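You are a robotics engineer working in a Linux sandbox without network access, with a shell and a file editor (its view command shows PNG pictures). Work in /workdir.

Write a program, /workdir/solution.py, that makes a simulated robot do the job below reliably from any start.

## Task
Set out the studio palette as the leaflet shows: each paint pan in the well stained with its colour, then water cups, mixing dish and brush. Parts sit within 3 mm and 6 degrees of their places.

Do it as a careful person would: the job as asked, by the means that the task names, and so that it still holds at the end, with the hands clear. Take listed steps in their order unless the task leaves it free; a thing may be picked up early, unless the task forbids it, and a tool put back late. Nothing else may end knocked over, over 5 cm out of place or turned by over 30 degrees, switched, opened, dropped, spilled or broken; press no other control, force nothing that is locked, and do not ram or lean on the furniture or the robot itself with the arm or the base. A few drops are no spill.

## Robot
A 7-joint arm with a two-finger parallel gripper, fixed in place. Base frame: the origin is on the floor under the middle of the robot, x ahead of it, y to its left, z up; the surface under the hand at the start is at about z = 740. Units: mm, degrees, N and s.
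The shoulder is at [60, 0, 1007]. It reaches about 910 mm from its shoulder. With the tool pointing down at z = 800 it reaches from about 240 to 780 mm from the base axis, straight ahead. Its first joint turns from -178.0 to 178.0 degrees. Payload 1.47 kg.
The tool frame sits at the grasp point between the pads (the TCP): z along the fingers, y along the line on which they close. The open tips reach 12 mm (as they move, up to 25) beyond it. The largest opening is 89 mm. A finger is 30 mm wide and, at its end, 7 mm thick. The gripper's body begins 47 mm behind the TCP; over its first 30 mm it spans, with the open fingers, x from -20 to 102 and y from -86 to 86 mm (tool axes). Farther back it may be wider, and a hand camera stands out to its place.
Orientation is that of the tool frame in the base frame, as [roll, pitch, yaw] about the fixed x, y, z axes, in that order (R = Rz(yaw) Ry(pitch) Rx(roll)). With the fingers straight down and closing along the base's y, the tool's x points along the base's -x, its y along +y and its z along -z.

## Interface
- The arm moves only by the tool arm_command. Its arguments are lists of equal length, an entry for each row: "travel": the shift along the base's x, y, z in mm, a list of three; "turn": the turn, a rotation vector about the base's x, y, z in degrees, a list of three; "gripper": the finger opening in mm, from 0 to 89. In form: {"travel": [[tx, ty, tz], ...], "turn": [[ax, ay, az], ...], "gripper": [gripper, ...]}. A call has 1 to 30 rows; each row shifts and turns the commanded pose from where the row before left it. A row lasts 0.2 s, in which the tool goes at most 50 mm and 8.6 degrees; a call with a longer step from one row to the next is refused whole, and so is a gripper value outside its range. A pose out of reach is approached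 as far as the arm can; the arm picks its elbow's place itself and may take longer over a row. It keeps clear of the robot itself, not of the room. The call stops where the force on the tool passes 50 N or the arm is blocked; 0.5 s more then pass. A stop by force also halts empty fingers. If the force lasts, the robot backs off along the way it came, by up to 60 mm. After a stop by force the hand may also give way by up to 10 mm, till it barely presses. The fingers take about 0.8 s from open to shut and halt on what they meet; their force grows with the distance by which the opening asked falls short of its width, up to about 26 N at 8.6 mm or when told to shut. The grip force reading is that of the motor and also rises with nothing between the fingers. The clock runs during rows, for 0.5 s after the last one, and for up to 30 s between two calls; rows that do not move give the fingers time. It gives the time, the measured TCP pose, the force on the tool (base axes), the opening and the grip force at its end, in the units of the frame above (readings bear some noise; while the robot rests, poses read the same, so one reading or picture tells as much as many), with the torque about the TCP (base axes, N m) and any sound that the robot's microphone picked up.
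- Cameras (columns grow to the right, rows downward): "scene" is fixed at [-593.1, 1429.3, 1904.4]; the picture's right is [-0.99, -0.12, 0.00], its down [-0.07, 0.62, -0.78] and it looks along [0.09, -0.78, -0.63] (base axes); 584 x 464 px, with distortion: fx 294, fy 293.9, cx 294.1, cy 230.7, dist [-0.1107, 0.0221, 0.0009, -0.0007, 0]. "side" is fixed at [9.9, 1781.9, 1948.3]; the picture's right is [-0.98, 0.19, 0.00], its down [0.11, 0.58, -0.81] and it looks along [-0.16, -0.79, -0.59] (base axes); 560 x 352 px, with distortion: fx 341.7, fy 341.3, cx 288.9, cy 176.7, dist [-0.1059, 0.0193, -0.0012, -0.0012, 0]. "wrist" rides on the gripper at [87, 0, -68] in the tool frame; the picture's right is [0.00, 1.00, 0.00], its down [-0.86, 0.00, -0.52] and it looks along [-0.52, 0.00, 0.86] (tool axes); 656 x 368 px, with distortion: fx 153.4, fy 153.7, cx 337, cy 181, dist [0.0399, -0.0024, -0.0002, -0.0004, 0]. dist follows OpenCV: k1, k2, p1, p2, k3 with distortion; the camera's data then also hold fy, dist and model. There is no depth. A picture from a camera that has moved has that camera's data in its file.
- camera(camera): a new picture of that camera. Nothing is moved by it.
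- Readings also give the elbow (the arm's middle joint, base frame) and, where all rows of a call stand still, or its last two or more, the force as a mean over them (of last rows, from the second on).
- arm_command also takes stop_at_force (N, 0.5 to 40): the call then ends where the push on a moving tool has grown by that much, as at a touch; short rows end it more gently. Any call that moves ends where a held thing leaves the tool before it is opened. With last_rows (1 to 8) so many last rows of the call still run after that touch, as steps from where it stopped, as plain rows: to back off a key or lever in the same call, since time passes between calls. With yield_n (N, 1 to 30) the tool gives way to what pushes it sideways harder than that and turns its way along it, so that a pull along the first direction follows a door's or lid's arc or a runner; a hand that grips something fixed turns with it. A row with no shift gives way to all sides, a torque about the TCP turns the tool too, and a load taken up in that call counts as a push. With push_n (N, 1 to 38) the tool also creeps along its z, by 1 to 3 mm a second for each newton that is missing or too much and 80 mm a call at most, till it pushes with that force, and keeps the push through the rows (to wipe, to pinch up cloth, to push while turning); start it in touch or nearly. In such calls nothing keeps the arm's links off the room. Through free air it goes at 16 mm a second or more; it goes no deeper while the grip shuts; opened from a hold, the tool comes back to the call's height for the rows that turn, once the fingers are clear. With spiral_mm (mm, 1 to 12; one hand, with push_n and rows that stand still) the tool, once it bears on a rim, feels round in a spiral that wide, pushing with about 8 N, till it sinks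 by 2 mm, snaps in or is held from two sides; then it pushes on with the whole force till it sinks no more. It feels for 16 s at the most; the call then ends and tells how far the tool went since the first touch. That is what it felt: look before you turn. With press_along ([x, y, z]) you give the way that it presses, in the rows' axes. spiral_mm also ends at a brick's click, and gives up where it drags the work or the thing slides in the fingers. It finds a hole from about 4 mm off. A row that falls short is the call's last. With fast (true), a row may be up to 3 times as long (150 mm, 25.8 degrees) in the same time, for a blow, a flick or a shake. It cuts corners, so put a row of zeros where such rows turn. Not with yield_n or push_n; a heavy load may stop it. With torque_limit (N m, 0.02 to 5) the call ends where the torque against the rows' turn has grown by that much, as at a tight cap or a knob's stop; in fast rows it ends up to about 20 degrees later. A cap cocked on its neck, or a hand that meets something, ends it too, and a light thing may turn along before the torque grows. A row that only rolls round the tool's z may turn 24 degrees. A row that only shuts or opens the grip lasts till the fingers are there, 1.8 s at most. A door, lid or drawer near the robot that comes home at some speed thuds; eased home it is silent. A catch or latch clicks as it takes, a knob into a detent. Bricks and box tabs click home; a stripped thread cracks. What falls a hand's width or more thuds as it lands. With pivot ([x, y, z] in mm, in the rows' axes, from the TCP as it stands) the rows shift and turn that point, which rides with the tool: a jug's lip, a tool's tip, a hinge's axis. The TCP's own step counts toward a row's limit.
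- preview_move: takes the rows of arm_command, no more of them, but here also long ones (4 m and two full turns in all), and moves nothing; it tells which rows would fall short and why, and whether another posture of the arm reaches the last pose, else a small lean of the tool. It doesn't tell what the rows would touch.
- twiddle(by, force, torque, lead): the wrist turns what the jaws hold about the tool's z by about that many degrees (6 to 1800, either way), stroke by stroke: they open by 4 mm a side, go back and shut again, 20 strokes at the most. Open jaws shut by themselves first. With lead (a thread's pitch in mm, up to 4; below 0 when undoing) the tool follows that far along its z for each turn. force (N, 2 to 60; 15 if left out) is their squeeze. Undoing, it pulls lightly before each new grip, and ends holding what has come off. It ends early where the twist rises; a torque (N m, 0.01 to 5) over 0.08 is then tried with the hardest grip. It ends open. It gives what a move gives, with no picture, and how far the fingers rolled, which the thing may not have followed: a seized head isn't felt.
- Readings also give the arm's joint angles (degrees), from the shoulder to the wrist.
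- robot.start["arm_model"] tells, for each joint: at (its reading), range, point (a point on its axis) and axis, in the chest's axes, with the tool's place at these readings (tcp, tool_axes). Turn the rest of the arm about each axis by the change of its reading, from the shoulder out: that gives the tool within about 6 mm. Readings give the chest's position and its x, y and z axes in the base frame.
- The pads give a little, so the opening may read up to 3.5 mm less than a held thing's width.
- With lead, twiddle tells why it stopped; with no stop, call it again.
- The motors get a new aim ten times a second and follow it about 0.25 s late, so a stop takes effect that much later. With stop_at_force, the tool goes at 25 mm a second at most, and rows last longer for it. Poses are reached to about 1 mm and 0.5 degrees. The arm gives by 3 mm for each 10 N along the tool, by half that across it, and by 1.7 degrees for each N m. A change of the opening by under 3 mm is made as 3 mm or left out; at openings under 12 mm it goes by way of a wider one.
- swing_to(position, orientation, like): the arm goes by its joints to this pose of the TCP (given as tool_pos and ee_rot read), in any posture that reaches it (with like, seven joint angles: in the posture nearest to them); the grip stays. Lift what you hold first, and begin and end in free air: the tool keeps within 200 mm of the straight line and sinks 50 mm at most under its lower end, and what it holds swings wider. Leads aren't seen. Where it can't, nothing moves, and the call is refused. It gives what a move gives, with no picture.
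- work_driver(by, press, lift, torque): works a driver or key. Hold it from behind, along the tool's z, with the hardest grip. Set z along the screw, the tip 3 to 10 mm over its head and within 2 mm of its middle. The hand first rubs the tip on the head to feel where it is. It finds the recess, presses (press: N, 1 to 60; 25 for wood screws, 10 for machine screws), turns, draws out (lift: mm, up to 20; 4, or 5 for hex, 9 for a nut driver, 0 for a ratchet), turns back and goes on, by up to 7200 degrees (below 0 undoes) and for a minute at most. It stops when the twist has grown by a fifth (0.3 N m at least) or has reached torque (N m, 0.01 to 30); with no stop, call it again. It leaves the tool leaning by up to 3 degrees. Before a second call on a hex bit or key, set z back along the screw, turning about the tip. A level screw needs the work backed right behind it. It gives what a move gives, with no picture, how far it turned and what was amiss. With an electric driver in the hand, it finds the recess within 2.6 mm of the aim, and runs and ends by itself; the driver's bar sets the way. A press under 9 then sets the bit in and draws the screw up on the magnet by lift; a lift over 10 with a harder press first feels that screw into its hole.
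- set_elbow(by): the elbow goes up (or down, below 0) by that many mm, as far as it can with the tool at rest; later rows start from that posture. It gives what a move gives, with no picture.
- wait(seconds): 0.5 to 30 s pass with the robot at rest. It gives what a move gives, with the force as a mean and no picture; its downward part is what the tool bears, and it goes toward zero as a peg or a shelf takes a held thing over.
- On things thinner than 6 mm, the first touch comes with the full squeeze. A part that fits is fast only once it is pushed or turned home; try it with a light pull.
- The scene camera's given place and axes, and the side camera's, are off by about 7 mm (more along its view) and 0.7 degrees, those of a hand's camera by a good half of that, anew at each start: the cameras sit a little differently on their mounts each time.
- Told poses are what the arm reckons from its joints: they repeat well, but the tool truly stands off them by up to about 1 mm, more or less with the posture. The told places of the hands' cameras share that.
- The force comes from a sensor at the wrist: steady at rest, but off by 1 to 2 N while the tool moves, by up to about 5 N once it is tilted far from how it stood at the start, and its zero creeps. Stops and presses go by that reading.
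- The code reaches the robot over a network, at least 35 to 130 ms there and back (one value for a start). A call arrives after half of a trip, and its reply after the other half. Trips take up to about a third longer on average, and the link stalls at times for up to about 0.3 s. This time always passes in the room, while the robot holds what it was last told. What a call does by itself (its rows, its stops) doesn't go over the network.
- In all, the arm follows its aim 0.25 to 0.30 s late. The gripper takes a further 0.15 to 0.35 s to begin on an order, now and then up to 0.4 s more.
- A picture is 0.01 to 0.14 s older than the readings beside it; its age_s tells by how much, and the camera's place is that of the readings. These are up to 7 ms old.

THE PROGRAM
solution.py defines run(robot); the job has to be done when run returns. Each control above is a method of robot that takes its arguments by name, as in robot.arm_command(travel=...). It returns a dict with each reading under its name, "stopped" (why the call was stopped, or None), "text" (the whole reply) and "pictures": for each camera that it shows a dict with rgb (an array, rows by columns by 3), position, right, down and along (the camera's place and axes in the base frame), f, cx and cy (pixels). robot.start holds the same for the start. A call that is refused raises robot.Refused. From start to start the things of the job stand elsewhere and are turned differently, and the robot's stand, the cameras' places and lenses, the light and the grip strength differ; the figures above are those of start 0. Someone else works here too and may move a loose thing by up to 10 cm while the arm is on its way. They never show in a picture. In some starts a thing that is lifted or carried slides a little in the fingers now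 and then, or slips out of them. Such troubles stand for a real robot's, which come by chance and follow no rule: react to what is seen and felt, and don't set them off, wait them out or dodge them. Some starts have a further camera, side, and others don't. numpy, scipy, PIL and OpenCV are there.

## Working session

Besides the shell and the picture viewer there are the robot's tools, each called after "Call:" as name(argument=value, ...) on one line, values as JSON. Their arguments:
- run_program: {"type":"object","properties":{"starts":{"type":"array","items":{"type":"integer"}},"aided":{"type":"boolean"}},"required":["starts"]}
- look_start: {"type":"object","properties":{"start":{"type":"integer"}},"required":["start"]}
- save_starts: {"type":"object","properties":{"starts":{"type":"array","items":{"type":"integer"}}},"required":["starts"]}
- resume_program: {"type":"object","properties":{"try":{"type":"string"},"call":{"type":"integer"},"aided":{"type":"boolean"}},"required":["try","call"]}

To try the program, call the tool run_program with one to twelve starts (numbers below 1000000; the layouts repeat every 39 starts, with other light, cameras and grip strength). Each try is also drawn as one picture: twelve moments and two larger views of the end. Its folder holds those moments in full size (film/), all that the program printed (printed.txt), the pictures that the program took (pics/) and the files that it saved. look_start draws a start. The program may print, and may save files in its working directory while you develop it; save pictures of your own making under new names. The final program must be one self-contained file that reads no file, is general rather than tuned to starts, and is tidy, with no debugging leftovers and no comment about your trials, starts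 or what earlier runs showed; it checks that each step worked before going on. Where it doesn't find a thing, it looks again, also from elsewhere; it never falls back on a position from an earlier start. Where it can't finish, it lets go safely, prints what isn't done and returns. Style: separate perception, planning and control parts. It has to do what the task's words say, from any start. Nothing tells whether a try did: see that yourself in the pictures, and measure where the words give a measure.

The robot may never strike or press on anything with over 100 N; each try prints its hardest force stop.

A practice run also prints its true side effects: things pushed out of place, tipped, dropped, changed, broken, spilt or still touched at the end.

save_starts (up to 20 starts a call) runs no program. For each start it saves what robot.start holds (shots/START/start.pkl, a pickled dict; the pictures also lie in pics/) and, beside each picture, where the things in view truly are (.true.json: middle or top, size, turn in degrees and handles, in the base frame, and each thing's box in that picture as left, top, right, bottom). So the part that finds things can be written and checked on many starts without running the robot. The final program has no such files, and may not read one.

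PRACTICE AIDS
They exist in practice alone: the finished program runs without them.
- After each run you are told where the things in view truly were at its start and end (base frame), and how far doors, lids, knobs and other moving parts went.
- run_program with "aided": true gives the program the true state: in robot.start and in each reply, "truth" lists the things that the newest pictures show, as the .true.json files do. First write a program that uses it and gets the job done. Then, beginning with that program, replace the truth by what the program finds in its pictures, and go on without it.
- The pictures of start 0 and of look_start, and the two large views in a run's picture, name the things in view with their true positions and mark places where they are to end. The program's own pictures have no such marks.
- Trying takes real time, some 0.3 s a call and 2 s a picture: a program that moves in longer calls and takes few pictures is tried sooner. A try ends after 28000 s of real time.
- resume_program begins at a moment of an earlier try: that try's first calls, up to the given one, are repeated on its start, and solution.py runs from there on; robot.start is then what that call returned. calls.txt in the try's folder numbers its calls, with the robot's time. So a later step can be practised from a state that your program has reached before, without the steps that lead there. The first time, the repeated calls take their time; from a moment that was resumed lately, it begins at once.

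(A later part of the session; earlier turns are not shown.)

Call:
run_program(starts=[8,9,15,16,19,22,23,32,37], aided=true)

```text
start 8: the program ran to its end; ended at 67 s after 72 calls; force stops 0; side effects: none; picture: runs/007_start8/film.png
truly, at the start (base frame, mm): green paint pan middle [558.0, 279.0, 759.0], turned -135.0 degrees; teal paint pan middle [451.0, 216.0, 759.0], turned 50.0 degrees; blue paint pan middle [583.0, 221.0, 753.0], turned -21.0 degrees; black paint pan middle [93.0, 530.0, 759.0], turned -53.0 degrees; grey paint pan middle [482.0, 293.0, 759.0], turned 64.0 degrees; brown paint pan middle [249.0, 796.0, 759.0], turned -103.0 degrees; purple paint pan middle [145.0, 619.0, 759.0], turned -41.0 degrees; pink paint pan middle [-18.0, 619.0, 759.0], turned -135.0 degrees; red paint pan middle [272.0, 320.0, 759.0], turned 86.0 degrees; orange paint pan middle [371.0, 230.0, 759.0], turned 100.0 degrees; gold paint pan middle [664.0, 293.0, 748.0], turned -49.0 degrees; yellow paint pan middle [60.0, 764.0, 759.0], turned 67.0 degrees; beige paint pan middle [101.0, 663.0, 759.0], turned -54.0 degrees; white paint pan middle [614.0, 483.0, 755.0], turned 10.0 degrees; mixing dish middle [180.0, 739.0, 766.0], turned -41.0 degrees; small water cup middle [648.0, 425.0, 768.0], turned -153.0 degrees
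truly, at the end (base frame, mm): green paint pan middle [558.0, 279.0, 759.0], turned -135.0 degrees; teal paint pan middle [451.0, 216.0, 759.0], turned 50.0 degrees; blue paint pan middle [669.0, 210.0, 748.0], turned -46.0 degrees; black paint pan middle [93.0, 530.0, 759.0], turned -53.0 degrees; grey paint pan middle [482.0, 293.0, 759.0], turned 64.0 degrees; brown paint pan middle [249.0, 796.0, 759.0], turned -103.0 degrees; purple paint pan middle [145.0, 619.0, 759.0], turned -41.0 degrees; pink paint pan middle [-18.0, 619.0, 759.0], turned -135.0 degrees; red paint pan middle [272.0, 320.0, 759.0], turned 86.0 degrees; orange paint pan middle [371.0, 230.0, 759.0], turned 100.0 degrees; gold paint pan middle [664.0, 293.0, 748.0], turned -49.0 degrees; yellow paint pan middle [60.0, 764.0, 759.0], turned 67.0 degrees; beige paint pan middle [101.0, 663.0, 759.0], turned -54.0 degrees; white paint pan middle [614.0, 483.0, 755.0], turned 10.0 degrees; mixing dish middle [180.0, 739.0, 766.0], turned -41.0 degrees; small water cup middle [648.0, 425.0, 768.0], turned -153.0 degrees

start 9: the program ran to its end; ended at 87 s after 89 calls; force stops 0; side effects: none; picture: runs/007_start9/film.png
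truly, at the start (base frame, mm): green paint pan middle [621.0, 81.0, 759.0], turned -149.0 degrees; teal paint pan middle [567.0, 31.0, 759.0], turned 120.0 degrees; blue paint pan middle [612.0, 205.0, 759.0], turned 53.0 degrees; black paint pan middle [340.0, 566.0, 759.0], turned 16.0 degrees; grey paint pan middle [500.0, 70.0, 759.0], turned -76.0 degrees; brown paint pan middle [215.0, 246.0, 759.0], turned 155.0 degrees; purple paint pan middle [146.0, 407.0, 759.0], turned 160.0 degrees; red paint pan middle [333.0, 80.0, 753.0], turned 36.0 degrees; orange paint pan middle [255.0, 200.0, 759.0], turned 113.0 degrees; gold paint pan middle [541.0, 145.0, 759.0], turned 114.0 degrees; yellow paint pan middle [88.0, 550.0, 759.0], turned -40.0 degrees; beige paint pan middle [161.0, 499.0, 759.0], turned 122.0 degrees; white paint pan middle [751.0, 220.0, 748.0], turned -130.0 degrees; mixing dish middle [216.0, 562.0, 766.0], turned -41.0 degrees; small water cup middle [552.0, 232.0, 768.0], turned -138.0 degrees; small water cup middle [731.0, 127.0, 759.0], turned 42.0 degrees
truly, at the end (base frame, mm): green paint pan middle [621.0, 81.0, 759.0], turned -149.0 degrees; teal paint pan middle [567.0, 31.0, 759.0], turned 120.0 degrees; blue paint pan middle [612.0, 205.0, 759.0], turned 53.0 degrees; black paint pan middle [340.0, 566.0, 759.0], turned 16.0 degrees; grey paint pan middle [500.0, 70.0, 759.0], turned -76.0 degrees; brown paint pan middle [215.0, 246.0, 759.0], turned 155.0 degrees; purple paint pan middle [146.0, 407.0, 759.0], turned 160.0 degrees; red paint pan middle [333.0, 80.0, 753.0], turned 36.0 degrees; orange paint pan middle [255.0, 200.0, 759.0], turned 113.0 degrees; gold paint pan middle [541.0, 145.0, 759.0], turned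 114.0 degrees; yellow paint pan middle [88.0, 550.0, 759.0], turned -40.0 degrees; beige paint pan middle [161.0, 499.0, 759.0], turned 122.0 degrees; white paint pan middle [751.0, 220.0, 748.0], turned -130.0 degrees; mixing dish middle [216.0, 562.0, 766.0], turned -41.0 degrees; small water cup middle [552.0, 232.0, 768.0], turned -138.0 degrees; small water cup middle [731.0, 127.0, 759.0], turned 42.0 degrees

start 15: the program ran to its end; ended at 74 s after 84 calls; force stops 0; side effects: none; picture: runs/007_start15/film.png
truly, at the start (base frame, mm): green paint pan middle [484.0, 181.0, 759.0], turned -177.0 degrees; teal paint pan middle [567.0, 133.0, 748.0], turned -35.0 degrees; blue paint pan middle [558.0, 206.0, 759.0], turned -47.0 degrees; black paint pan middle [171.0, 391.0, 754.0], turned 50.0 degrees; grey paint pan middle [641.0, 235.0, 759.0], turned 151.0 degrees; brown paint pan middle [16.0, 539.0, 753.0], turned 46.0 degrees; purple paint pan middle [301.0, 730.0, 759.0], turned -143.0 degrees; pink paint pan middle [170.0, 581.0, 759.0], turned -107.0 degrees; red paint pan middle [305.0, 303.0, 759.0], turned 152.0 degrees; orange paint pan middle [429.0, 209.0, 759.0], turned 49.0 degrees; gold paint pan middle [577.0, 267.0, 759.0], turned -126.0 degrees; yellow paint pan middle [73.0, 742.0, 753.0], turned 173.0 degrees; beige paint pan middle [110.0, 680.0, 759.0], turned -60.0 degrees; white paint pan middle [511.0, 353.0, 759.0], turned 51.0 degrees; mixing dish middle [216.0, 704.0, 766.0], turned -41.0 degrees; small water cup middle [555.0, 400.0, 768.0], turned -55.0 degrees
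truly, at the end (base frame, mm): green paint pan middle [484.0, 181.0, 759.0], turned -177.0 degrees; teal paint pan middle [567.0, 133.0, 748.0], turned -35.0 degrees; blue paint pan middle [558.0, 206.0, 759.0], turned -47.0 degrees; black paint pan middle [171.0, 391.0, 754.0], turned 50.0 degrees; grey paint pan middle [641.0, 235.0, 759.0], turned 151.0 degrees; brown paint pan middle [16.0, 539.0, 753.0], turned 46.0 degrees; purple paint pan middle [301.0, 730.0, 759.0], turned -143.0 degrees; pink paint pan middle [170.0, 581.0, 759.0], turned -107.0 degrees; red paint pan middle [305.0, 303.0, 759.0], turned 152.0 degrees; orange paint pan middle [429.0, 209.0, 759.0], turned 49.0 degrees; gold paint pan middle [577.0, 267.0, 759.0], turned -126.0 degrees; yellow paint pan middle [73.0, 742.0, 753.0], turned 173.0 degrees; beige paint pan middle [110.0, 680.0, 759.0], turned -60.0 degrees; white paint pan middle [511.0, 353.0, 759.0], turned 51.0 degrees; mixing dish middle [216.0, 704.0, 766.0], turned -41.0 degrees; small water cup middle [555.0, 400.0, 768.0], turned -55.0 degrees

start 16: the program ran to its end; ended at 79 s after 78 calls; force stops 0; side effects: none; picture: runs/007_start16/film.png
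truly, at the start (base frame, mm): green paint pan middle [690.0, 148.0, 759.0], turned 93.0 degrees; teal paint pan middle [525.0, 141.0, 759.0], turned -89.0 degrees; blue paint pan middle [608.0, 79.0, 759.0], turned -135.0 degrees; black paint pan middle [188.0, 488.0, 759.0], turned 110.0 degrees; grey paint pan middle [540.0, 47.0, 759.0], turned -46.0 degrees; brown paint pan middle [154.0, 383.0, 759.0], turned 17.0 degrees; purple paint pan middle [320.0, 201.0, 759.0], turned -6.0 degrees; pink paint pan middle [17.0, 525.0, 755.0], turned 45.0 degrees; red paint pan middle [614.0, 387.0, 759.0], turned -166.0 degrees; orange paint pan middle [592.0, 299.0, 759.0], turned 50.0 degrees; gold paint pan middle [605.0, 223.0, 759.0], turned 91.0 degrees; yellow paint pan middle [126.0, 661.0, 753.0], turned 137.0 degrees; beige paint pan middle [149.0, 552.0, 759.0], turned 58.0 degrees; white paint pan middle [670.0, 260.0, 759.0], turned -30.0 degrees; mixing dish middle [251.0, 598.0, 766.0], turned -41.0 degrees; small water cup middle [694.0, 376.0, 759.0], turned 133.0 degrees
truly, at the end (base frame, mm): green paint pan middle [690.0, 148.0, 759.0], turned 93.0 degrees; teal paint pan middle [525.0, 141.0, 759.0], turned -89.0 degrees; blue paint pan middle [608.0, 79.0, 759.0], turned -135.0 degrees; black paint pan middle [188.0, 488.0, 759.0], turned 110.0 degrees; grey paint pan middle [540.0, 47.0, 759.0], turned -46.0 degrees; brown paint pan middle [154.0, 383.0, 759.0], turned 17.0 degrees; purple paint pan middle [320.0, 201.0, 759.0], turned -6.0 degrees; pink paint pan middle [18.0, 582.0, 748.0], turned 39.0 degrees; red paint pan middle [614.0, 387.0, 759.0], turned -166.0 degrees; orange paint pan middle [592.0, 299.0, 759.0], turned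 50.0 degrees; gold paint pan middle [605.0, 223.0, 759.0], turned 91.0 degrees; yellow paint pan middle [126.0, 661.0, 753.0], turned 137.0 degrees; beige paint pan middle [149.0, 552.0, 759.0], turned 58.0 degrees; white paint pan middle [670.0, 260.0, 759.0], turned -30.0 degrees; mixing dish middle [251.0, 598.0, 766.0], turned -41.0 degrees; small water cup middle [694.0, 376.0, 759.0], turned 133.0 degrees

start 19: the program ran to its end; ended at 87 s after 90 calls; force stops 0; side effects: none; picture: runs/007_start19/film.png
truly, at the start (base frame, mm): green paint pan middle [437.0, -356.0, 748.0], turned 98.0 degrees; teal paint pan middle [385.0, -267.0, 759.0], turned -179.0 degrees; blue paint pan middle [499.0, -218.0, 759.0], turned 88.0 degrees; black paint pan middle [609.0, 174.0, 759.0], turned 65.0 degrees; grey paint pan middle [328.0, -355.0, 754.0], turned 169.0 degrees; brown paint pan middle [306.0, 294.0, 759.0], turned -117.0 degrees; purple paint pan middle [588.0, 273.0, 759.0], turned -172.0 degrees; pink paint pan middle [316.0, 410.0, 755.0], turned 63.0 degrees; red paint pan middle [270.0, -167.0, 759.0], turned -164.0 degrees; orange paint pan middle [289.0, -230.0, 759.0], turned 9.0 degrees; gold paint pan middle [489.0, -287.0, 759.0], turned -69.0 degrees; yellow paint pan middle [438.0, 411.0, 755.0], turned 180.0 degrees; beige paint pan middle [376.0, 340.0, 759.0], turned 116.0 degrees; white paint pan middle [323.0, -171.0, 759.0], turned 4.0 degrees; mixing dish middle [500.0, 295.0, 766.0], turned -86.0 degrees; small water cup middle [658.0, -311.0, 759.0], turned 88.0 degrees
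truly, at the end (base frame, mm): green paint pan middle [437.0, -356.0, 748.0], turned 98.0 degrees; teal paint pan middle [385.0, -267.0, 759.0], turned -179.0 degrees; blue paint pan middle [499.0, -218.0, 759.0], turned 88.0 degrees; black paint pan middle [609.0, 174.0, 759.0], turned 65.0 degrees; grey paint pan middle [328.0, -355.0, 754.0], turned 169.0 degrees; brown paint pan middle [306.0, 294.0, 759.0], turned -117.0 degrees; purple paint pan middle [588.0, 273.0, 759.0], turned -172.0 degrees; pink paint pan middle [316.0, 410.0, 755.0], turned 63.0 degrees; red paint pan middle [270.0, -167.0, 759.0], turned -164.0 degrees; orange paint pan middle [289.0, -230.0, 759.0], turned 9.0 degrees; gold paint pan middle [489.0, -287.0, 759.0], turned -69.0 degrees; yellow paint pan middle [438.0, 411.0, 755.0], turned 180.0 degrees; beige paint pan middle [376.0, 340.0, 759.0], turned 116.0 degrees; white paint pan middle [359.0, -215.0, 759.0], turned 4.0 degrees; mixing dish middle [500.0, 295.0, 766.0], turned -86.0 degrees; small water cup middle [658.0, -311.0, 759.0], turned 88.0 degrees

start 22: the program ran to its end; ended at 97 s after 94 calls; force stops 0; side effects: none; picture: runs/007_start22/film.png
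truly, at the start (base frame, mm): green paint pan middle [427.0, -455.0, 754.0], turned 46.0 degrees; teal paint pan middle [374.0, -320.0, 759.0], turned 123.0 degrees; blue paint pan middle [436.0, -391.0, 759.0], turned 10.0 degrees; black paint pan middle [286.0, 1.0, 759.0], turned 168.0 degrees; grey paint pan middle [315.0, -399.0, 759.0], turned -91.0 degrees; brown paint pan middle [317.0, 120.0, 759.0], turned -26.0 degrees; purple paint pan middle [416.0, 175.0, 759.0], turned 81.0 degrees; pink paint pan middle [271.0, 257.0, 759.0], turned 135.0 degrees; red paint pan middle [252.0, -439.0, 753.0], turned 7.0 degrees; orange paint pan middle [636.0, -301.0, 748.0], turned -2.0 degrees; gold paint pan middle [527.0, -362.0, 759.0], turned -170.0 degrees; yellow paint pan middle [412.0, 224.0, 759.0], turned 111.0 degrees; beige paint pan middle [471.0, 308.0, 756.0], turned 55.0 degrees; white paint pan middle [639.0, -242.0, 753.0], turned 3.0 degrees; mixing dish middle [500.0, 195.0, 766.0], turned -86.0 degrees; small water cup middle [541.0, -432.0, 768.0], turned 97.0 degrees
truly, at the end (base frame, mm): green paint pan middle [427.0, -455.0, 754.0], turned 46.0 degrees; teal paint pan middle [374.0, -320.0, 759.0], turned 123.0 degrees; blue paint pan middle [436.0, -391.0, 759.0], turned 10.0 degrees; black paint pan middle [286.0, 1.0, 759.0], turned 168.0 degrees; grey paint pan middle [315.0, -399.0, 759.0], turned -91.0 degrees; brown paint pan middle [317.0, 120.0, 759.0], turned -26.0 degrees; purple paint pan middle [416.0, 175.0, 759.0], turned 81.0 degrees; pink paint pan middle [271.0, 257.0, 759.0], turned 135.0 degrees; red paint pan middle [252.0, -439.0, 753.0], turned 7.0 degrees; orange paint pan middle [636.0, -301.0, 748.0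], turned -2.0 degrees; gold paint pan middle [527.0, -362.0, 759.0], turned -170.0 degrees; yellow paint pan middle [412.0, 224.0, 759.0], turned 111.0 degrees; beige paint pan middle [471.0, 308.0, 756.0], turned 55.0 degrees; white paint pan middle [639.0, -242.0, 753.0], turned 3.0 degrees; mixing dish middle [500.0, 195.0, 766.0], turned -86.0 degrees; small water cup middle [541.0, -432.0, 768.0], turned 97.0 degrees

start 23: the program ran to its end; ended at 106 s after 106 calls; force stops 0; side effects: none; picture: runs/007_start23/film.png
truly, at the start (base frame, mm): green paint pan middle [595.0, 255.0, 759.0], turned -119.0 degrees; teal paint pan middle [555.0, 52.0, 753.0], turned -65.0 degrees; blue paint pan middle [644.0, 148.0, 755.0], turned -135.0 degrees; black paint pan middle [183.0, 315.0, 753.0], turned 49.0 degrees; grey paint pan middle [523.0, 180.0, 759.0], turned 67.0 degrees; brown paint pan middle [375.0, 654.0, 753.0], turned -135.0 degrees; purple paint pan middle [310.0, 696.0, 759.0], turned -50.0 degrees; pink paint pan middle [95.0, 517.0, 759.0], turned 85.0 degrees; red paint pan middle [655.0, 343.0, 759.0], turned -96.0 degrees; orange paint pan middle [482.0, 35.0, 759.0], turned 123.0 degrees; gold paint pan middle [687.0, 207.0, 759.0], turned 83.0 degrees; yellow paint pan middle [84.0, 662.0, 756.0], turned -104.0 degrees; beige paint pan middle [124.0, 609.0, 759.0], turned -68.0 degrees; white paint pan middle [604.0, 395.0, 759.0], turned -52.0 degrees; mixing dish middle [216.0, 633.0, 766.0], turned -41.0 degrees; small water cup middle [560.0, 473.0, 762.0], turned 47.0 degrees
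truly, at the end (base frame, mm): green paint pan middle [595.0, 255.0, 759.0], turned -119.0 degrees; teal paint pan middle [555.0, 52.0, 753.0], turned -65.0 degrees; blue paint pan middle [644.0, 148.0, 755.0], turned -135.0 degrees; black paint pan middle [183.0, 315.0, 753.0], turned 49.0 degrees; grey paint pan middle [523.0, 180.0, 759.0], turned 67.0 degrees; brown paint pan middle [375.0, 654.0, 753.0], turned -135.0 degrees; purple paint pan middle [310.0, 696.0, 759.0], turned -50.0 degrees; pink paint pan middle [95.0, 517.0, 759.0], turned 85.0 degrees; red paint pan middle [655.0, 343.0, 759.0], turned -96.0 degrees; orange paint pan middle [482.0, 35.0, 759.0], turned 123.0 degrees; gold paint pan middle [687.0, 207.0, 759.0], turned 83.0 degrees; yellow paint pan middle [84.0, 662.0, 756.0], turned -104.0 degrees; beige paint pan middle [124.0, 609.0, 759.0], turned -68.0 degrees; white paint pan middle [604.0, 395.0, 759.0], turned -52.0 degrees; mixing dish middle [216.0, 633.0, 766.0], turned -41.0 degrees; small water cup middle [560.0, 473.0, 762.0], turned 47.0 degrees

start 32: the program ran to its end; ended at 94 s after 94 calls; force stops 0; side effects: none; picture: runs/007_start32/film.png
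truly, at the start (base frame, mm): green paint pan middle [642.0, 247.0, 759.0], turned 78.0 degrees; teal paint pan middle [595.0, 182.0, 759.0], turned 95.0 degrees; blue paint pan middle [674.0, 162.0, 753.0], turned -42.0 degrees; black paint pan middle [388.0, 598.0, 759.0], turned 36.0 degrees; grey paint pan middle [505.0, 82.0, 759.0], turned -46.0 degrees; brown paint pan middle [16.0, 512.0, 759.0], turned 146.0 degrees; purple paint pan middle [139.0, 347.0, 753.0], turned 40.0 degrees; pink paint pan middle [165.0, 498.0, 759.0], turned 136.0 degrees; red paint pan middle [500.0, 260.0, 759.0], turned 123.0 degrees; orange paint pan middle [396.0, 140.0, 759.0], turned 35.0 degrees; gold paint pan middle [589.0, 76.0, 753.0], turned 118.0 degrees; yellow paint pan middle [49.0, 627.0, 755.0], turned -136.0 degrees; beige paint pan middle [113.0, 557.0, 759.0], turned -53.0 degrees; white paint pan middle [574.0, 413.0, 759.0], turned 21.0 degrees; mixing dish middle [186.0, 630.0, 766.0], turned -49.0 degrees; small water cup middle [619.0, 348.0, 768.0], turned -42.0 degrees
truly, at the end (base frame, mm): green paint pan middle [642.0, 247.0, 759.0], turned 78.0 degrees; teal paint pan middle [595.0, 182.0, 759.0], turned 95.0 degrees; blue paint pan middle [674.0, 162.0, 753.0], turned -42.0 degrees; black paint pan middle [388.0, 598.0, 759.0], turned 36.0 degrees; grey paint pan middle [505.0, 82.0, 759.0], turned -46.0 degrees; brown paint pan middle [16.0, 512.0, 759.0], turned 146.0 degrees; purple paint pan middle [139.0, 347.0, 753.0], turned 40.0 degrees; pink paint pan middle [165.0, 498.0, 759.0], turned 136.0 degrees; red paint pan middle [500.0, 260.0, 759.0], turned 123.0 degrees; orange paint pan middle [396.0, 140.0, 759.0], turned 35.0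 degrees; gold paint pan middle [589.0, 76.0, 753.0], turned 118.0 degrees; yellow paint pan middle [49.0, 627.0, 755.0], turned -136.0 degrees; beige paint pan middle [113.0, 557.0, 759.0], turned -53.0 degrees; white paint pan middle [574.0, 413.0, 759.0], turned 21.0 degrees; mixing dish middle [186.0, 630.0, 766.0], turned -49.0 degrees; small water cup middle [619.0, 348.0, 768.0], turned -42.0 degrees

start 37: the program ran to its end; ended at 85 s after 84 calls; force stops 0; side effects: none; picture: runs/007_start37/film.png
truly, at the start (base frame, mm): green paint pan middle [619.0, 171.0, 759.0], turned 131.0 degrees; teal paint pan middle [777.0, 187.0, 759.0], turned -164.0 degrees; blue paint pan middle [682.0, 221.0, 759.0], turned -68.0 degrees; black paint pan middle [196.0, 414.0, 759.0], turned -89.0 degrees; grey paint pan middle [748.0, 127.0, 759.0], turned 40.0 degrees; brown paint pan middle [284.0, 316.0, 759.0], turned -149.0 degrees; purple paint pan middle [261.0, 672.0, 759.0], turned 71.0 degrees; pink paint pan middle [92.0, 527.0, 756.0], turned -159.0 degrees; red paint pan middle [658.0, 390.0, 759.0], turned 23.0 degrees; orange paint pan middle [510.0, 49.0, 753.0], turned 48.0 degrees; gold paint pan middle [558.0, 114.0, 759.0], turned -101.0 degrees; yellow paint pan middle [152.0, 612.0, 748.0], turned 22.0 degrees; beige paint pan middle [199.0, 643.0, 754.0], turned 171.0 degrees; white paint pan middle [368.0, 223.0, 759.0], turned 21.0 degrees; mixing dish middle [322.0, 598.0, 766.0], turned -41.0 degrees; small water cup middle [742.0, 362.0, 763.0], turned 83.0 degrees
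truly, at the end (base frame, mm): green paint pan middle [619.0, 171.0, 759.0], turned 131.0 degrees; teal paint pan middle [777.0, 187.0, 759.0], turned -164.0 degrees; blue paint pan middle [682.0, 221.0, 759.0], turned -68.0 degrees; black paint pan middle [196.0, 414.0, 759.0], turned -89.0 degrees; grey paint pan middle [748.0, 127.0, 759.0], turned 40.0 degrees; brown paint pan middle [284.0, 316.0, 759.0], turned -149.0 degrees; purple paint pan middle [261.0, 672.0, 759.0], turned 71.0 degrees; pink paint pan middle [92.0, 527.0, 756.0], turned -159.0 degrees; red paint pan middle [658.0, 390.0, 759.0], turned 23.0 degrees; orange paint pan middle [510.0, 49.0, 753.0], turned 48.0 degrees; gold paint pan middle [558.0, 114.0, 759.0], turned -101.0 degrees; yellow paint pan middle [152.0, 612.0, 748.0], turned 22.0 degrees; beige paint pan middle [199.0, 643.0, 754.0], turned 171.0 degrees; white paint pan middle [368.0, 223.0, 759.0], turned 21.0 degrees; mixing dish middle [322.0, 598.0, 766.0], turned -41.0 degrees; small water cup middle [742.0, 362.0, 763.0], turned 83.0 degrees
```

```bash
cd /workdir; for d in runs/007*; do echo $d $(grep -c swing $d/log.txt) $(grep -c "NO VIEW" $d/log.txt) $(grep "^\[" $d/log.txt | tail -1) $(grep arm_c $d/log.txt | tail -1 | cut -c1-12); done; grep -h -E "short|REFUSED" runs/007*/log.txt | cut -c1-220 | head
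```

```text
runs/007_start15 0 0 [365.7 478. 763.6] -45.09 0.97 [ 1.71 -1.26 10.93 -0.28 -0.21 0.23] #83 69s ar
runs/007_start16 0 0 [400.8 371.8 764.1] -45.02 0.98 [ 0.29 -0.15 -1.37 0.37 0.34 0.24] #77 66s ar
runs/007_start19 0 0 [444.1 28.9 762.7] -90.04 0.97 [ 2.34 1.66 -1.08 0.42 0.13 -0.26] #89 81s ar
runs/007_start22 1 0 [442.8 -69.4 764.5] -90.22 0.97 [ 3.22 2.11 -5.05 -0.28 -0.07 0.23] #93 82s ar
runs/007_start23 1 0 [362.6 408.9 764.3] -45.0 0.97 [ 4.71 1.26 3.5 -0.33 -0.75 -0.11] #105 92s a
runs/007_start32 1 0 [364.1 405.6 766.9] -45.11 0.97 [ 1.88 -2.17 -3.07 0.02 -0.45 0.53] #93 80s ar
runs/007_start37 0 0 [468.8 371.5 764.1] -45.05 0.97 [-0.82 3.05 7.28 0.05 -0.55 0.4 ] #83 76s ar
runs/007_start8 0 0 [328.2 510.6 762.2] -45.09 0.97 [2.73 1.02 1.06 0.1 0.2 0.01] #71 62s ar
runs/007_start9 1 0 [363.4 337.9 763.8] -44.93 0.97 [ 3.09 6.65 -7.3 0.13 0.48 0.39] #88 77s ar
```

```bash
cd /workdir && ls -la . src dev runs && cat dev/build.sh && cat src/00_head.py src/10_shapes.py
```

```text
.:
total 68
drwxr-xr-x  9 agent agent  4096 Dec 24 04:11 .
drwxr-xr-x 22 root  root   4096 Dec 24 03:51 ..
drwxr-xr-x  2 agent agent  4096 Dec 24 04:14 dev
drwxr-xr-x  2 agent agent  4096 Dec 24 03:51 pics
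drwxr-xr-x 17 agent agent  4096 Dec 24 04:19 runs
drwxr-xr-x 41 agent agent  4096 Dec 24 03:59 shots
-rw-r--r--  1 agent agent 31117 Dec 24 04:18 solution.py
drwxr-xr-x  2 agent agent  4096 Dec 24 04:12 src
drwxr-xr-x  3 agent agent  4096 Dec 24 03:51 start0
drwxr-xr-x  2 agent agent  4096 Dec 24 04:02 view

dev:
total 76
drwxr-xr-x 2 agent agent  4096 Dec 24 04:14 .
drwxr-xr-x 9 agent agent  4096 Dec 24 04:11 ..
-rw-r--r-- 1 agent agent  3338 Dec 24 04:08 ba.py
-rw-r--r-- 1 agent agent   352 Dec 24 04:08 ba0.npy
-rw-r--r-- 1 agent agent  3439 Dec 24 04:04 base.py
-rwxr-xr-x 1 agent agent   174 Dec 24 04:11 build.sh
-rw-r--r-- 1 agent agent  1716 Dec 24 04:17 data.py
-rw-r--r-- 1 agent agent  2057 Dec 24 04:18 gather.py
-rw-r--r-- 1 agent agent  1972 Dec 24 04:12 log.py
-rw-r--r-- 1 agent agent   559 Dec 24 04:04 show.py
-rw-r--r-- 1 agent agent 27088 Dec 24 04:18 sol.py
-rw-r--r-- 1 agent agent   537 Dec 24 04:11 t1.py
-rw-r--r-- 1 agent agent  1032 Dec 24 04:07 vis.py

runs:
total 68
drwxr-xr-x 17 agent agent 4096 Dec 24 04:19 .
drwxr-xr-x  9 agent agent 4096 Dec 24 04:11 ..
drwxr-xr-x  3 agent agent 4096 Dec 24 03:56 002_start1
drwxr-xr-x  4 agent agent 4096 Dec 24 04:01 004_start0
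drwxr-xr-x  4 agent agent 4096 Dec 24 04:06 005_start0
drwxr-xr-x  4 agent agent 4096 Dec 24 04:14 006_start1
drwxr-xr-x  4 agent agent 4096 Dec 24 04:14 006_start2
drwxr-xr-x  4 agent agent 4096 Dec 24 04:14 006_start4
drwxr-xr-x  4 agent agent 4096 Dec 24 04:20 007_start15
drwxr-xr-x  4 agent agent 4096 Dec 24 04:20 007_start16
drwxr-xr-x  4 agent agent 4096 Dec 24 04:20 007_start19
drwxr-xr-x  4 agent agent 4096 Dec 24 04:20 007_start22
drwxr-xr-x  4 agent agent 4096 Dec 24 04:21 007_start23
drwxr-xr-x  4 agent agent 4096 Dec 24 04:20 007_start32
drwxr-xr-x  4 agent agent 4096 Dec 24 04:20 007_start37
drwxr-xr-x  4 agent agent 4096 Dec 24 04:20 007_start8
drwxr-xr-x  4 agent agent 4096 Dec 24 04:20 007_start9

src:
total 44
drwxr-xr-x 2 agent agent  4096 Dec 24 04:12 .
drwxr-xr-x 9 agent agent  4096 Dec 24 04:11 ..
-rw-r--r-- 1 agent agent  2317 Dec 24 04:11 00_head.py
-rw-r--r-- 1 agent agent  3258 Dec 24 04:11 10_shapes.py
-rw-r--r-- 1 agent agent 11243 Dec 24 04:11 20_view.py
-rw-r--r-- 1 agent agent  5340 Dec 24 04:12 40_kinematics.py
-rw-r--r-- 1 agent agent  4930 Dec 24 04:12 60_arm.py
#!/bin/bash
# build.sh [tail]: concatenates the parts
cd /workdir; cat src/[0-9]*.py > dev/sol.py
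cp dev/sol.py solution.py
for t in "$@"; do cat dev/$t >> solution.py; done
"""Sets out the studio palette: paint pans, water cups, mixing dish and brush.

The file has five parts: geometry and the shapes of things, perception (the
wrist camera), planning (postures, grips, places), control (the arm) and the
job itself.  Lengths are in mm and angles in degrees; a pose is a 4 x 4 matrix.
"""
import itertools

import cv2
import numpy as np
from scipy.optimize import linear_sum_assignment
from scipy.spatial.transform import Rotation

# =============================================================================
# Geometry
# =============================================================================

X, Y, Z = np.eye(3)


def unit(v):
    v = np.asarray(v, float)
    return v / (np.linalg.norm(v, axis=-1, keepdims=True) + 1e-12)


def turn(vector):
    """Rotation matrix of a rotation vector in degrees."""
    return cv2.Rodrigues(np.radians(np.asarray(vector, float)))[0]


def turn_vector(matrix):
    return Rotation.from_matrix(matrix).as_rotvec(degrees=True)


def angle_between(a, b):
    return float(np.degrees(np.arccos(np.clip(unit(a) @ unit(b), -1, 1))))


def bearing(v):
    return float(np.degrees(np.arctan2(v[1], v[0])))


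def wrap(angle, period=360.0):
    return (angle + period / 2) % period - period / 2


def pose(position=(0, 0, 0), rotation=None):
    t = np.eye(4)
    t[:3, 3] = position
    if rotation is not None:
        t[:3, :3] = rotation
    return t


def inverse(t):
    return pose(-t[:3, 3] @ t[:3, :3], t[:3, :3].T)


def carry(t, points):
    """Points of a pose's own frame, given in the frame that the pose is told in."""
    return np.asarray(points, float) @ t[:3, :3].T + t[:3, 3]


def shifted(t, by):
    return pose(t[:3, 3] + by, t[:3, :3])


def nudged(t, step):
    """A pose shifted by step[:3] and turned by step[3:], in its own axes."""
    return t @ pose(step[:3], turn(step[3:6]))


def difference(a, b):
    """The step that nudges pose a to pose b."""
    d = inverse(a) @ b
    return np.r_[d[:3, 3], turn_vector(d[:3, :3])]


def hand_axes(heading, lean=0.0):
    """Tool axes pointing down, camera toward the heading, fingers leaning that way."""
    return turn(Z * heading) @ turn(-Y * lean) @ np.diag([1.0, -1.0, -1.0])


def corners(low, high):
    return np.array(list(itertools.product(*zip(low, high))), float)


# =============================================================================
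# The things, as the leaflet shows them
# =============================================================================

# The palette's frame lies in its top face: x to the right, y toward the back row.
TABLE_GUESS = 740.0
PALETTE_LOW, PALETTE_HIGH = np.array([-153.0, -132.0]), np.array([153.0, 103.0])
MAT_LEVEL, TABLE_LEVEL, WELL_DEPTH = -14.0, -25.0, 6.0
PLAY = 0.7

PAN_SIZE = np.array([26.0, 38.0, 16.0])
CUP_RADIUS, CUP_HEIGHT = 19.0, 34.0
DISH_SIZE = np.array([116.0, 80.0, 30.0])

# The pan wells in the leaflet's order: x, y, turn and the colour printed for each.
PAN_WELLS = {
    "grey": (92, 72, 0, (125, 130, 145)),
    "black": (46, 72, 0, (45, 45, 48)),
    "blue": (0, 72, 0, (45, 60, 185)),
    "teal": (-46, 72, 0, (45, 160, 165)),
    "green": (-92, 72, 0, (55, 135, 50)),
    "white": (-122, 23, 90, (220, 220, 225)),
    "beige": (-122, -23, 90, (205, 175, 140)),
    "purple": (122, -23, 90, (95, 45, 150)),
    "brown": (122, 23, 90, (100, 60, 40)),
    "yellow": (-92, -72, 0, (225, 210, 35)),
    "gold": (-46, -72, 0, (190, 140, 35)),
    "orange": (0, -72, 0, (230, 115, 35)),
    "red": (46, -72, 0, (200, 35, 40)),
    "pink": (92, -72, 0, (225, 100, 165)),
}
CUP_WELLS = ((64.0, 24.0), (64.0, -24.0))
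DISH_WELL = (-30.0, 0.0)


def ring(radius, z, count):
    """Points of a level circle and their outward directions."""
    a = np.linspace(0, 2 * np.pi, count, endpoint=False)
    out = np.c_[np.cos(a), np.sin(a), np.zeros(count)]
    return out * radius + Z * z, out


def frame_line(width, length, z, spacing, share=0.8):
    """Points on the sides of a level rectangle and their outward directions."""
    points, out = [], []
    for across, along, half, run in ((X, Y, width / 2, length), (Y, X, length / 2, width)):
        steps = np.linspace(-0.5, 0.5, max(2, round(run * share / spacing) + 1)) * run * share
        for side in (-1, 1):
            points += [across * side * half + along * s + Z * z for s in steps]
            out += [across * side] * len(steps)
    return np.array(points), np.array(out)


def palette_edges():
    """The edges of the palette's top face: points and the way to their bright side."""
    pieces = []
    for x, y, angle, _ in PAN_WELLS.values():
        width, length = (PAN_SIZE[1::-1] if angle else PAN_SIZE[:2]) + 2 * PLAY
        points, out = frame_line(width, length, 0, 6, 0.7)
        pieces.append((points + (x, y, 0), out))
    for x, y in CUP_WELLS:
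        points, out = ring(CUP_RADIUS + PLAY, 0, 20)
        pieces.append((points + (x, y, 0), out))
    points, out = frame_line(*(DISH_SIZE[:2] + 2 * PLAY), 0, 6, 0.9)
    pieces.append((points + (*DISH_WELL, 0), out))
    points, out = frame_line(*(PALETTE_HIGH - PALETTE_LOW), 0, 7, 0.85)
    pieces.append((points + (*(PALETTE_HIGH + PALETTE_LOW) / 2, 0), -out))
    return tuple(np.vstack(column) for column in zip(*pieces))


# The hand, in the tool's frame.
CAMERA_PLACE = np.array([87.0, 0.0, -68.0])
CAMERA_AXIS = unit([-0.52, 0.0, 0.86])
OPEN = 89.0


def tip_reach(opening):
    """How far the fingertips stand beyond the TCP; they swing on an arc."""
    return float(np.sqrt(52.0 ** 2 - (opening / 2 - 10.0) ** 2) - 26.6)
```

```bash
cd /workdir && cat src/20_view.py
```

```text
# =============================================================================
# Perception: pictures
# =============================================================================


class Mount:
    """How the wrist camera truly sits, against its told place (in its own axes)."""

    def __init__(self):
        self.error = np.zeros(6)


class View:
    """A picture of the wrist camera with the state of the hand that took it."""

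    def __init__(self, picture, tool, opening, mount):
        self.rgb = np.asarray(picture["rgb"], np.float32)
        axes = np.array([picture["right"], picture["down"], picture["along"]], float).T
        self.told = pose(picture["position"], Rotation.from_matrix(axes).as_matrix())
        self.focal = np.array([picture["f"], picture.get("fy", picture["f"])])
        self.middle = np.array([picture["cx"], picture["cy"]])
        self.distortion = picture.get("dist", [0.0] * 5)
        self.tool, self.opening, self.mount = tool, opening, mount
        self.smooth = cv2.GaussianBlur(self.rgb, (0, 0), 0.6)
        self.refresh()

    def refresh(self):
        """Takes over the newest knowledge of the camera's mount."""
        self.camera = nudged(self.told, self.mount.error)
        self.eye = self.camera[:3, 3]
        self.clear = self._unhidden()

    def project(self, points, camera=None):
        camera = self.camera if camera is None else camera
        local = (points - camera[:3, 3]) @ camera[:3, :3]
        depth = np.maximum(local[..., 2], 1e-3)
        x, y = local[..., 0] / depth, local[..., 1] / depth
        k1, k2, p1, p2, k3 = self.distortion
        r = np.minimum(x * x + y * y, 9.0)
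        u = x * k + 2 * p1 * x * y + p2 * (r + 2 * x * x)
        v = y * k + 2 * p2 * x * y + p1 * (r + 2 * y * y)
        return np.stack([u, v], -1) * self.focal + self.middle

    def _unhidden(self):
        """The pixels that the hand does not cover."""
        mask = np.ones(self.rgb.shape[:2], np.uint8)
        half, tip = self.opening / 2, tip_reach(self.opening)
        pieces = [corners((-20, -60, -70), (30, 60, -43))]
        for side in (-1, 1):
            knuckle = corners((-17, side * (half - 1), tip - 62), (17, side * (half + 19), tip - 38))
            pieces.append(np.vstack([corners((-12, side * (half - 1), tip - 1),
                                             (12, side * (half + 8), tip + 1)),
                                     corners((-16, side * (half - 1), tip - 40),
                                             (16, side * (half + 11), tip - 16))]))
            pieces.append(np.vstack([knuckle, corners((-20, side * 10, -70), (22, side * 60, -60))]))
        for piece in pieces:
            outline = np.clip(self.project(carry(self.tool, piece)), -2000, 2000)
            cv2.fillConvexPoly(mask, cv2.convexHull(np.round(outline).astype(np.int32)), 0)
        mask[:2], mask[-2:], mask[:, :2], mask[:, -2:] = 0, 0, 0, 0
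        return mask

    def shows(self, pixels):
        return pick(self.clear, pixels) > 0

    def flattened(self, points):
        """The colours at a grid of points, and where they are in sight."""
        pixels = self.project(points)
        return sample(self.rgb, pixels), self.shows(pixels)


def sample(image, pixels, mode=cv2.INTER_LINEAR):
    """An image's values at pixels of shape (rows, columns, 2)."""
    pixels = np.clip(pixels, -50, 5000).astype(np.float32)
    return cv2.remap(image, pixels, None, mode, borderMode=cv2.BORDER_REPLICATE)


def pick(image, pixels):
    """An image's values at the nearest pixels."""
    column = np.clip(pixels[..., 0] + 0.5, 0, image.shape[1] - 1).astype(np.intp)
    row = np.clip(pixels[..., 1] + 0.5, 0, image.shape[0] - 1).astype(np.intp)
    return image[row, column]


def level_grid(frame, low, high, z, step):
    """Points of a level patch of a frame: rows run along its y, columns along its x."""
    x, y = np.meshgrid(np.arange(low[0], high[0], step), np.arange(low[1], high[1], step))
    return carry(frame, np.stack([x, y, np.full_like(x, z, dtype=float)], -1))


def crossings(view, points, along, toward):
    """Pixels of edge points and the picture's directions across the edges."""
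    pixels = view.project(points)
    run = unit(view.project(points + 0.1 * along) - pixels)
    across = np.stack([-run[..., 1], run[..., 0]], -1)
    side = ((view.project(points + 0.1 * toward) - pixels) * across).sum(-1)
    return pixels, across * np.where(side < 0, -1.0, 1.0)[..., None]


def best_peaks(response, offsets):
    """Place and height of the highest inner peak of each row of responses."""
    inner = response[:, 1:-1]
    peak = (inner >= response[:, :-2]) & (inner > response[:, 2:])
    index = np.where(peak, inner, -1e9).argmax(1) + 1
    rows = np.arange(len(response))
    a, b, c = (response[rows, index + k] for k in (-1, 0, 1))
    part = np.clip(0.5 * (a - c) / np.minimum(a - 2 * b + c, -1e-6), -1, 1)
    return offsets[index] + part * (offsets[1] - offsets[0]), np.where(peak.any(1), b, 0.0)


def solve(residuals, start, spread, softness, rounds=4):
    """Robust least squares about a prior of zero; gives the values and the residuals."""
    values = np.array(start, float)
    free = np.nonzero(spread)[0]
    prior = np.diag(1.0 / np.asarray(spread, float)[free] ** 2)
    misfit = residuals(values)
    steps = np.eye(len(values))[free] * 0.01
    slope = np.stack([(residuals(values + step) - misfit) / 0.01 for step in steps], 1)
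    for _ in range(rounds):
        weight = 1 / (1 + (misfit / softness) ** 2) ** 2 / softness ** 2
        change = np.linalg.solve((slope.T * weight) @ slope + prior,
                                 -(slope.T * weight) @ misfit - prior @ values[free])
        values[free] += change
        misfit = misfit + slope @ change
    return values, misfit


# =============================================================================
# Perception: the palette, and the camera's mount
# =============================================================================

EDGE_POINTS, EDGE_BRIGHT = palette_edges()


def opponent(rgb):
    """Lightness and two colour contrasts."""
    r, g, b = np.moveaxis(np.asarray(rgb, np.float32), -1, 0)
    return np.stack([(r + g + b) / 3, r - g, (r + g) / 2 - b], -1)


def palette_pattern(step, radius):
    """The palette on its mat from above, with the palette's origin in the middle."""
    size = 2 * radius + 1
    fine = 4
    image = np.full((size * fine, size * fine, 3), (110, 120, 130), np.float32)

    def paint(low, high, colour):
        a, b = (tuple(int(v) for v in np.round((np.array(c) / step + radius + 0.5) * fine))
                for c in (low, high))
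        cv2.rectangle(image, a, b, colour, -1)

    paint(PALETTE_LOW, PALETTE_HIGH, (205, 205, 205))
    for x, y, angle, colour in PAN_WELLS.values():
        half = (PAN_SIZE[1::-1] if angle else PAN_SIZE[:2]) / 2
        paint((x, y) - half, (x, y) + half, colour)
    return cv2.resize(image, (size, size), interpolation=cv2.INTER_AREA)


def spot_palette(view):
    """Rough pose of the palette in a picture and how well it matches (0 to 1)."""
    step, radius, z = 6.0, 30, TABLE_GUESS - TABLE_LEVEL
    low = np.array([-500.0, -1000.0])
    fine, seen = view.flattened(level_grid(np.eye(4), low - step / 3, (1102, 1002), z, step / 3))

    def detail(rgb, valid):
        flat = opponent(rgb) * valid[..., None]
        around = cv2.GaussianBlur(flat, (0, 0), 5) / (cv2.GaussianBlur(valid, (0, 0), 5)[..., None] + 1e-3)
        return ((flat - around) * valid[..., None]).astype(np.float32)

    valid = (cv2.blur(seen.astype(np.float32), (3, 3))[1::3, 1::3] > 0.99).astype(np.float32)
    image = detail(cv2.blur(fine, (3, 3))[1::3, 1::3], valid)
    pattern = palette_pattern(step, radius)
    pattern = detail(pattern, np.ones(pattern.shape[:2], np.float32))
    best = (0.0, np.eye(4))
    for angle in range(0, 360, 5):
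        spin = cv2.getRotationMatrix2D((radius, radius), -angle, 1)
        turned = cv2.warpAffine(pattern, spin, pattern.shape[:2])
        match = cv2.matchTemplate(image, turned, cv2.TM_CCORR)
        row, column = np.unravel_index(match.argmax(), match.shape)
        window = image[row:row + len(turned), column:column + len(turned)]
        score = match[row, column] / (np.linalg.norm(window) * np.linalg.norm(turned) + 1e-6)
        if score > best[0]:
            x, y = low + step * (np.array([column, row]) + radius)
            best = (float(score), pose((x, y, z), turn(Z * angle)))
    return best[1], best[0]


def palette_marks(view, palette, reach, usable=None, slide=0):
    """Where a picture shows the palette's edges: indices, pixels and directions.

    With slide, the whole outline is first shifted by up to so many pixels.
    """
    points, bright = carry(palette, EDGE_POINTS), EDGE_BRIGHT @ palette[:3, :3].T
    pixels, across = crossings(view, points, np.cross(bright, palette[:3, 2]), bright)
    good = view.shows(pixels - 2 * across) & view.shows(pixels + 2 * across)
    index = np.nonzero(good if usable is None else good & usable)[0]
    pixels, across = pixels[index], across[index]
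    if len(index) < 10:
        return index[:0], pixels[:0], across[:0]
    grey = view.smooth.mean(2)
    if slide:
        shifts = np.array(list(itertools.product(range(-slide, slide + 1), repeat=2)))
        trial = pixels + shifts[:, None]
        gain = sample(grey, trial + 2 * across) - sample(grey, trial - 2 * across)
        pixels = pixels + shifts[np.clip(gain, -30, 30).sum(1).argmax()]
    offsets = np.arange(-reach, reach + 0.01, 0.25)
    line = pixels[:, None] + across[:, None] * offsets[:, None]
    rise = (sample(grey, line + across[:, None] / 2, cv2.INTER_CUBIC)
            - sample(grey, line - across[:, None] / 2, cv2.INTER_CUBIC))
    offset, height = best_peaks(rise, offsets)
    found = height > 5
    return index[found], (pixels + across * offset[:, None])[found], across[found]


def calibrate(views, palette, mount):
    """Fits the palette's pose and the camera's mount to several views, the newest last.

    Gives the pose and the share of the edge points that were met.
    """
    base = pose(palette[:3, 3], turn(Z * bearing(palette[:3, 0])))
    values = np.r_[mount.error, np.zeros(6)]
    spread = [3, 3, 6, 0.4, 0.4, 0.4, 30, 30, 10, 0, 0, 10]
    for reach, slide in ((4, 12), (4, 0), (3, 0), (2, 0), (2, 0)):
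        marks = [palette_marks(v, palette, reach, slide=slide * (v is views[-1])) for v in views]

        def residuals(trial):
            points = carry(nudged(base, trial[6:]), EDGE_POINTS)
            return np.concatenate([
                ((v.project(points[i], nudged(v.told, trial[:6])) - seen) * across).sum(1)
                for v, (i, seen, across) in zip(views, marks)])

        for softness in (8, 3, 1.5) if slide else (reach / 3,):
            values, misfit = solve(residuals, values, spread, softness)
        mount.error, palette = values[:6].copy(), nudged(base, values[6:])
        for view in views:
            view.refresh()
    expected = sum(v.shows(v.project(carry(palette, EDGE_POINTS))).sum() for v in views)
    return palette, float((np.abs(misfit) < 1).sum() / max(expected, 1))
```

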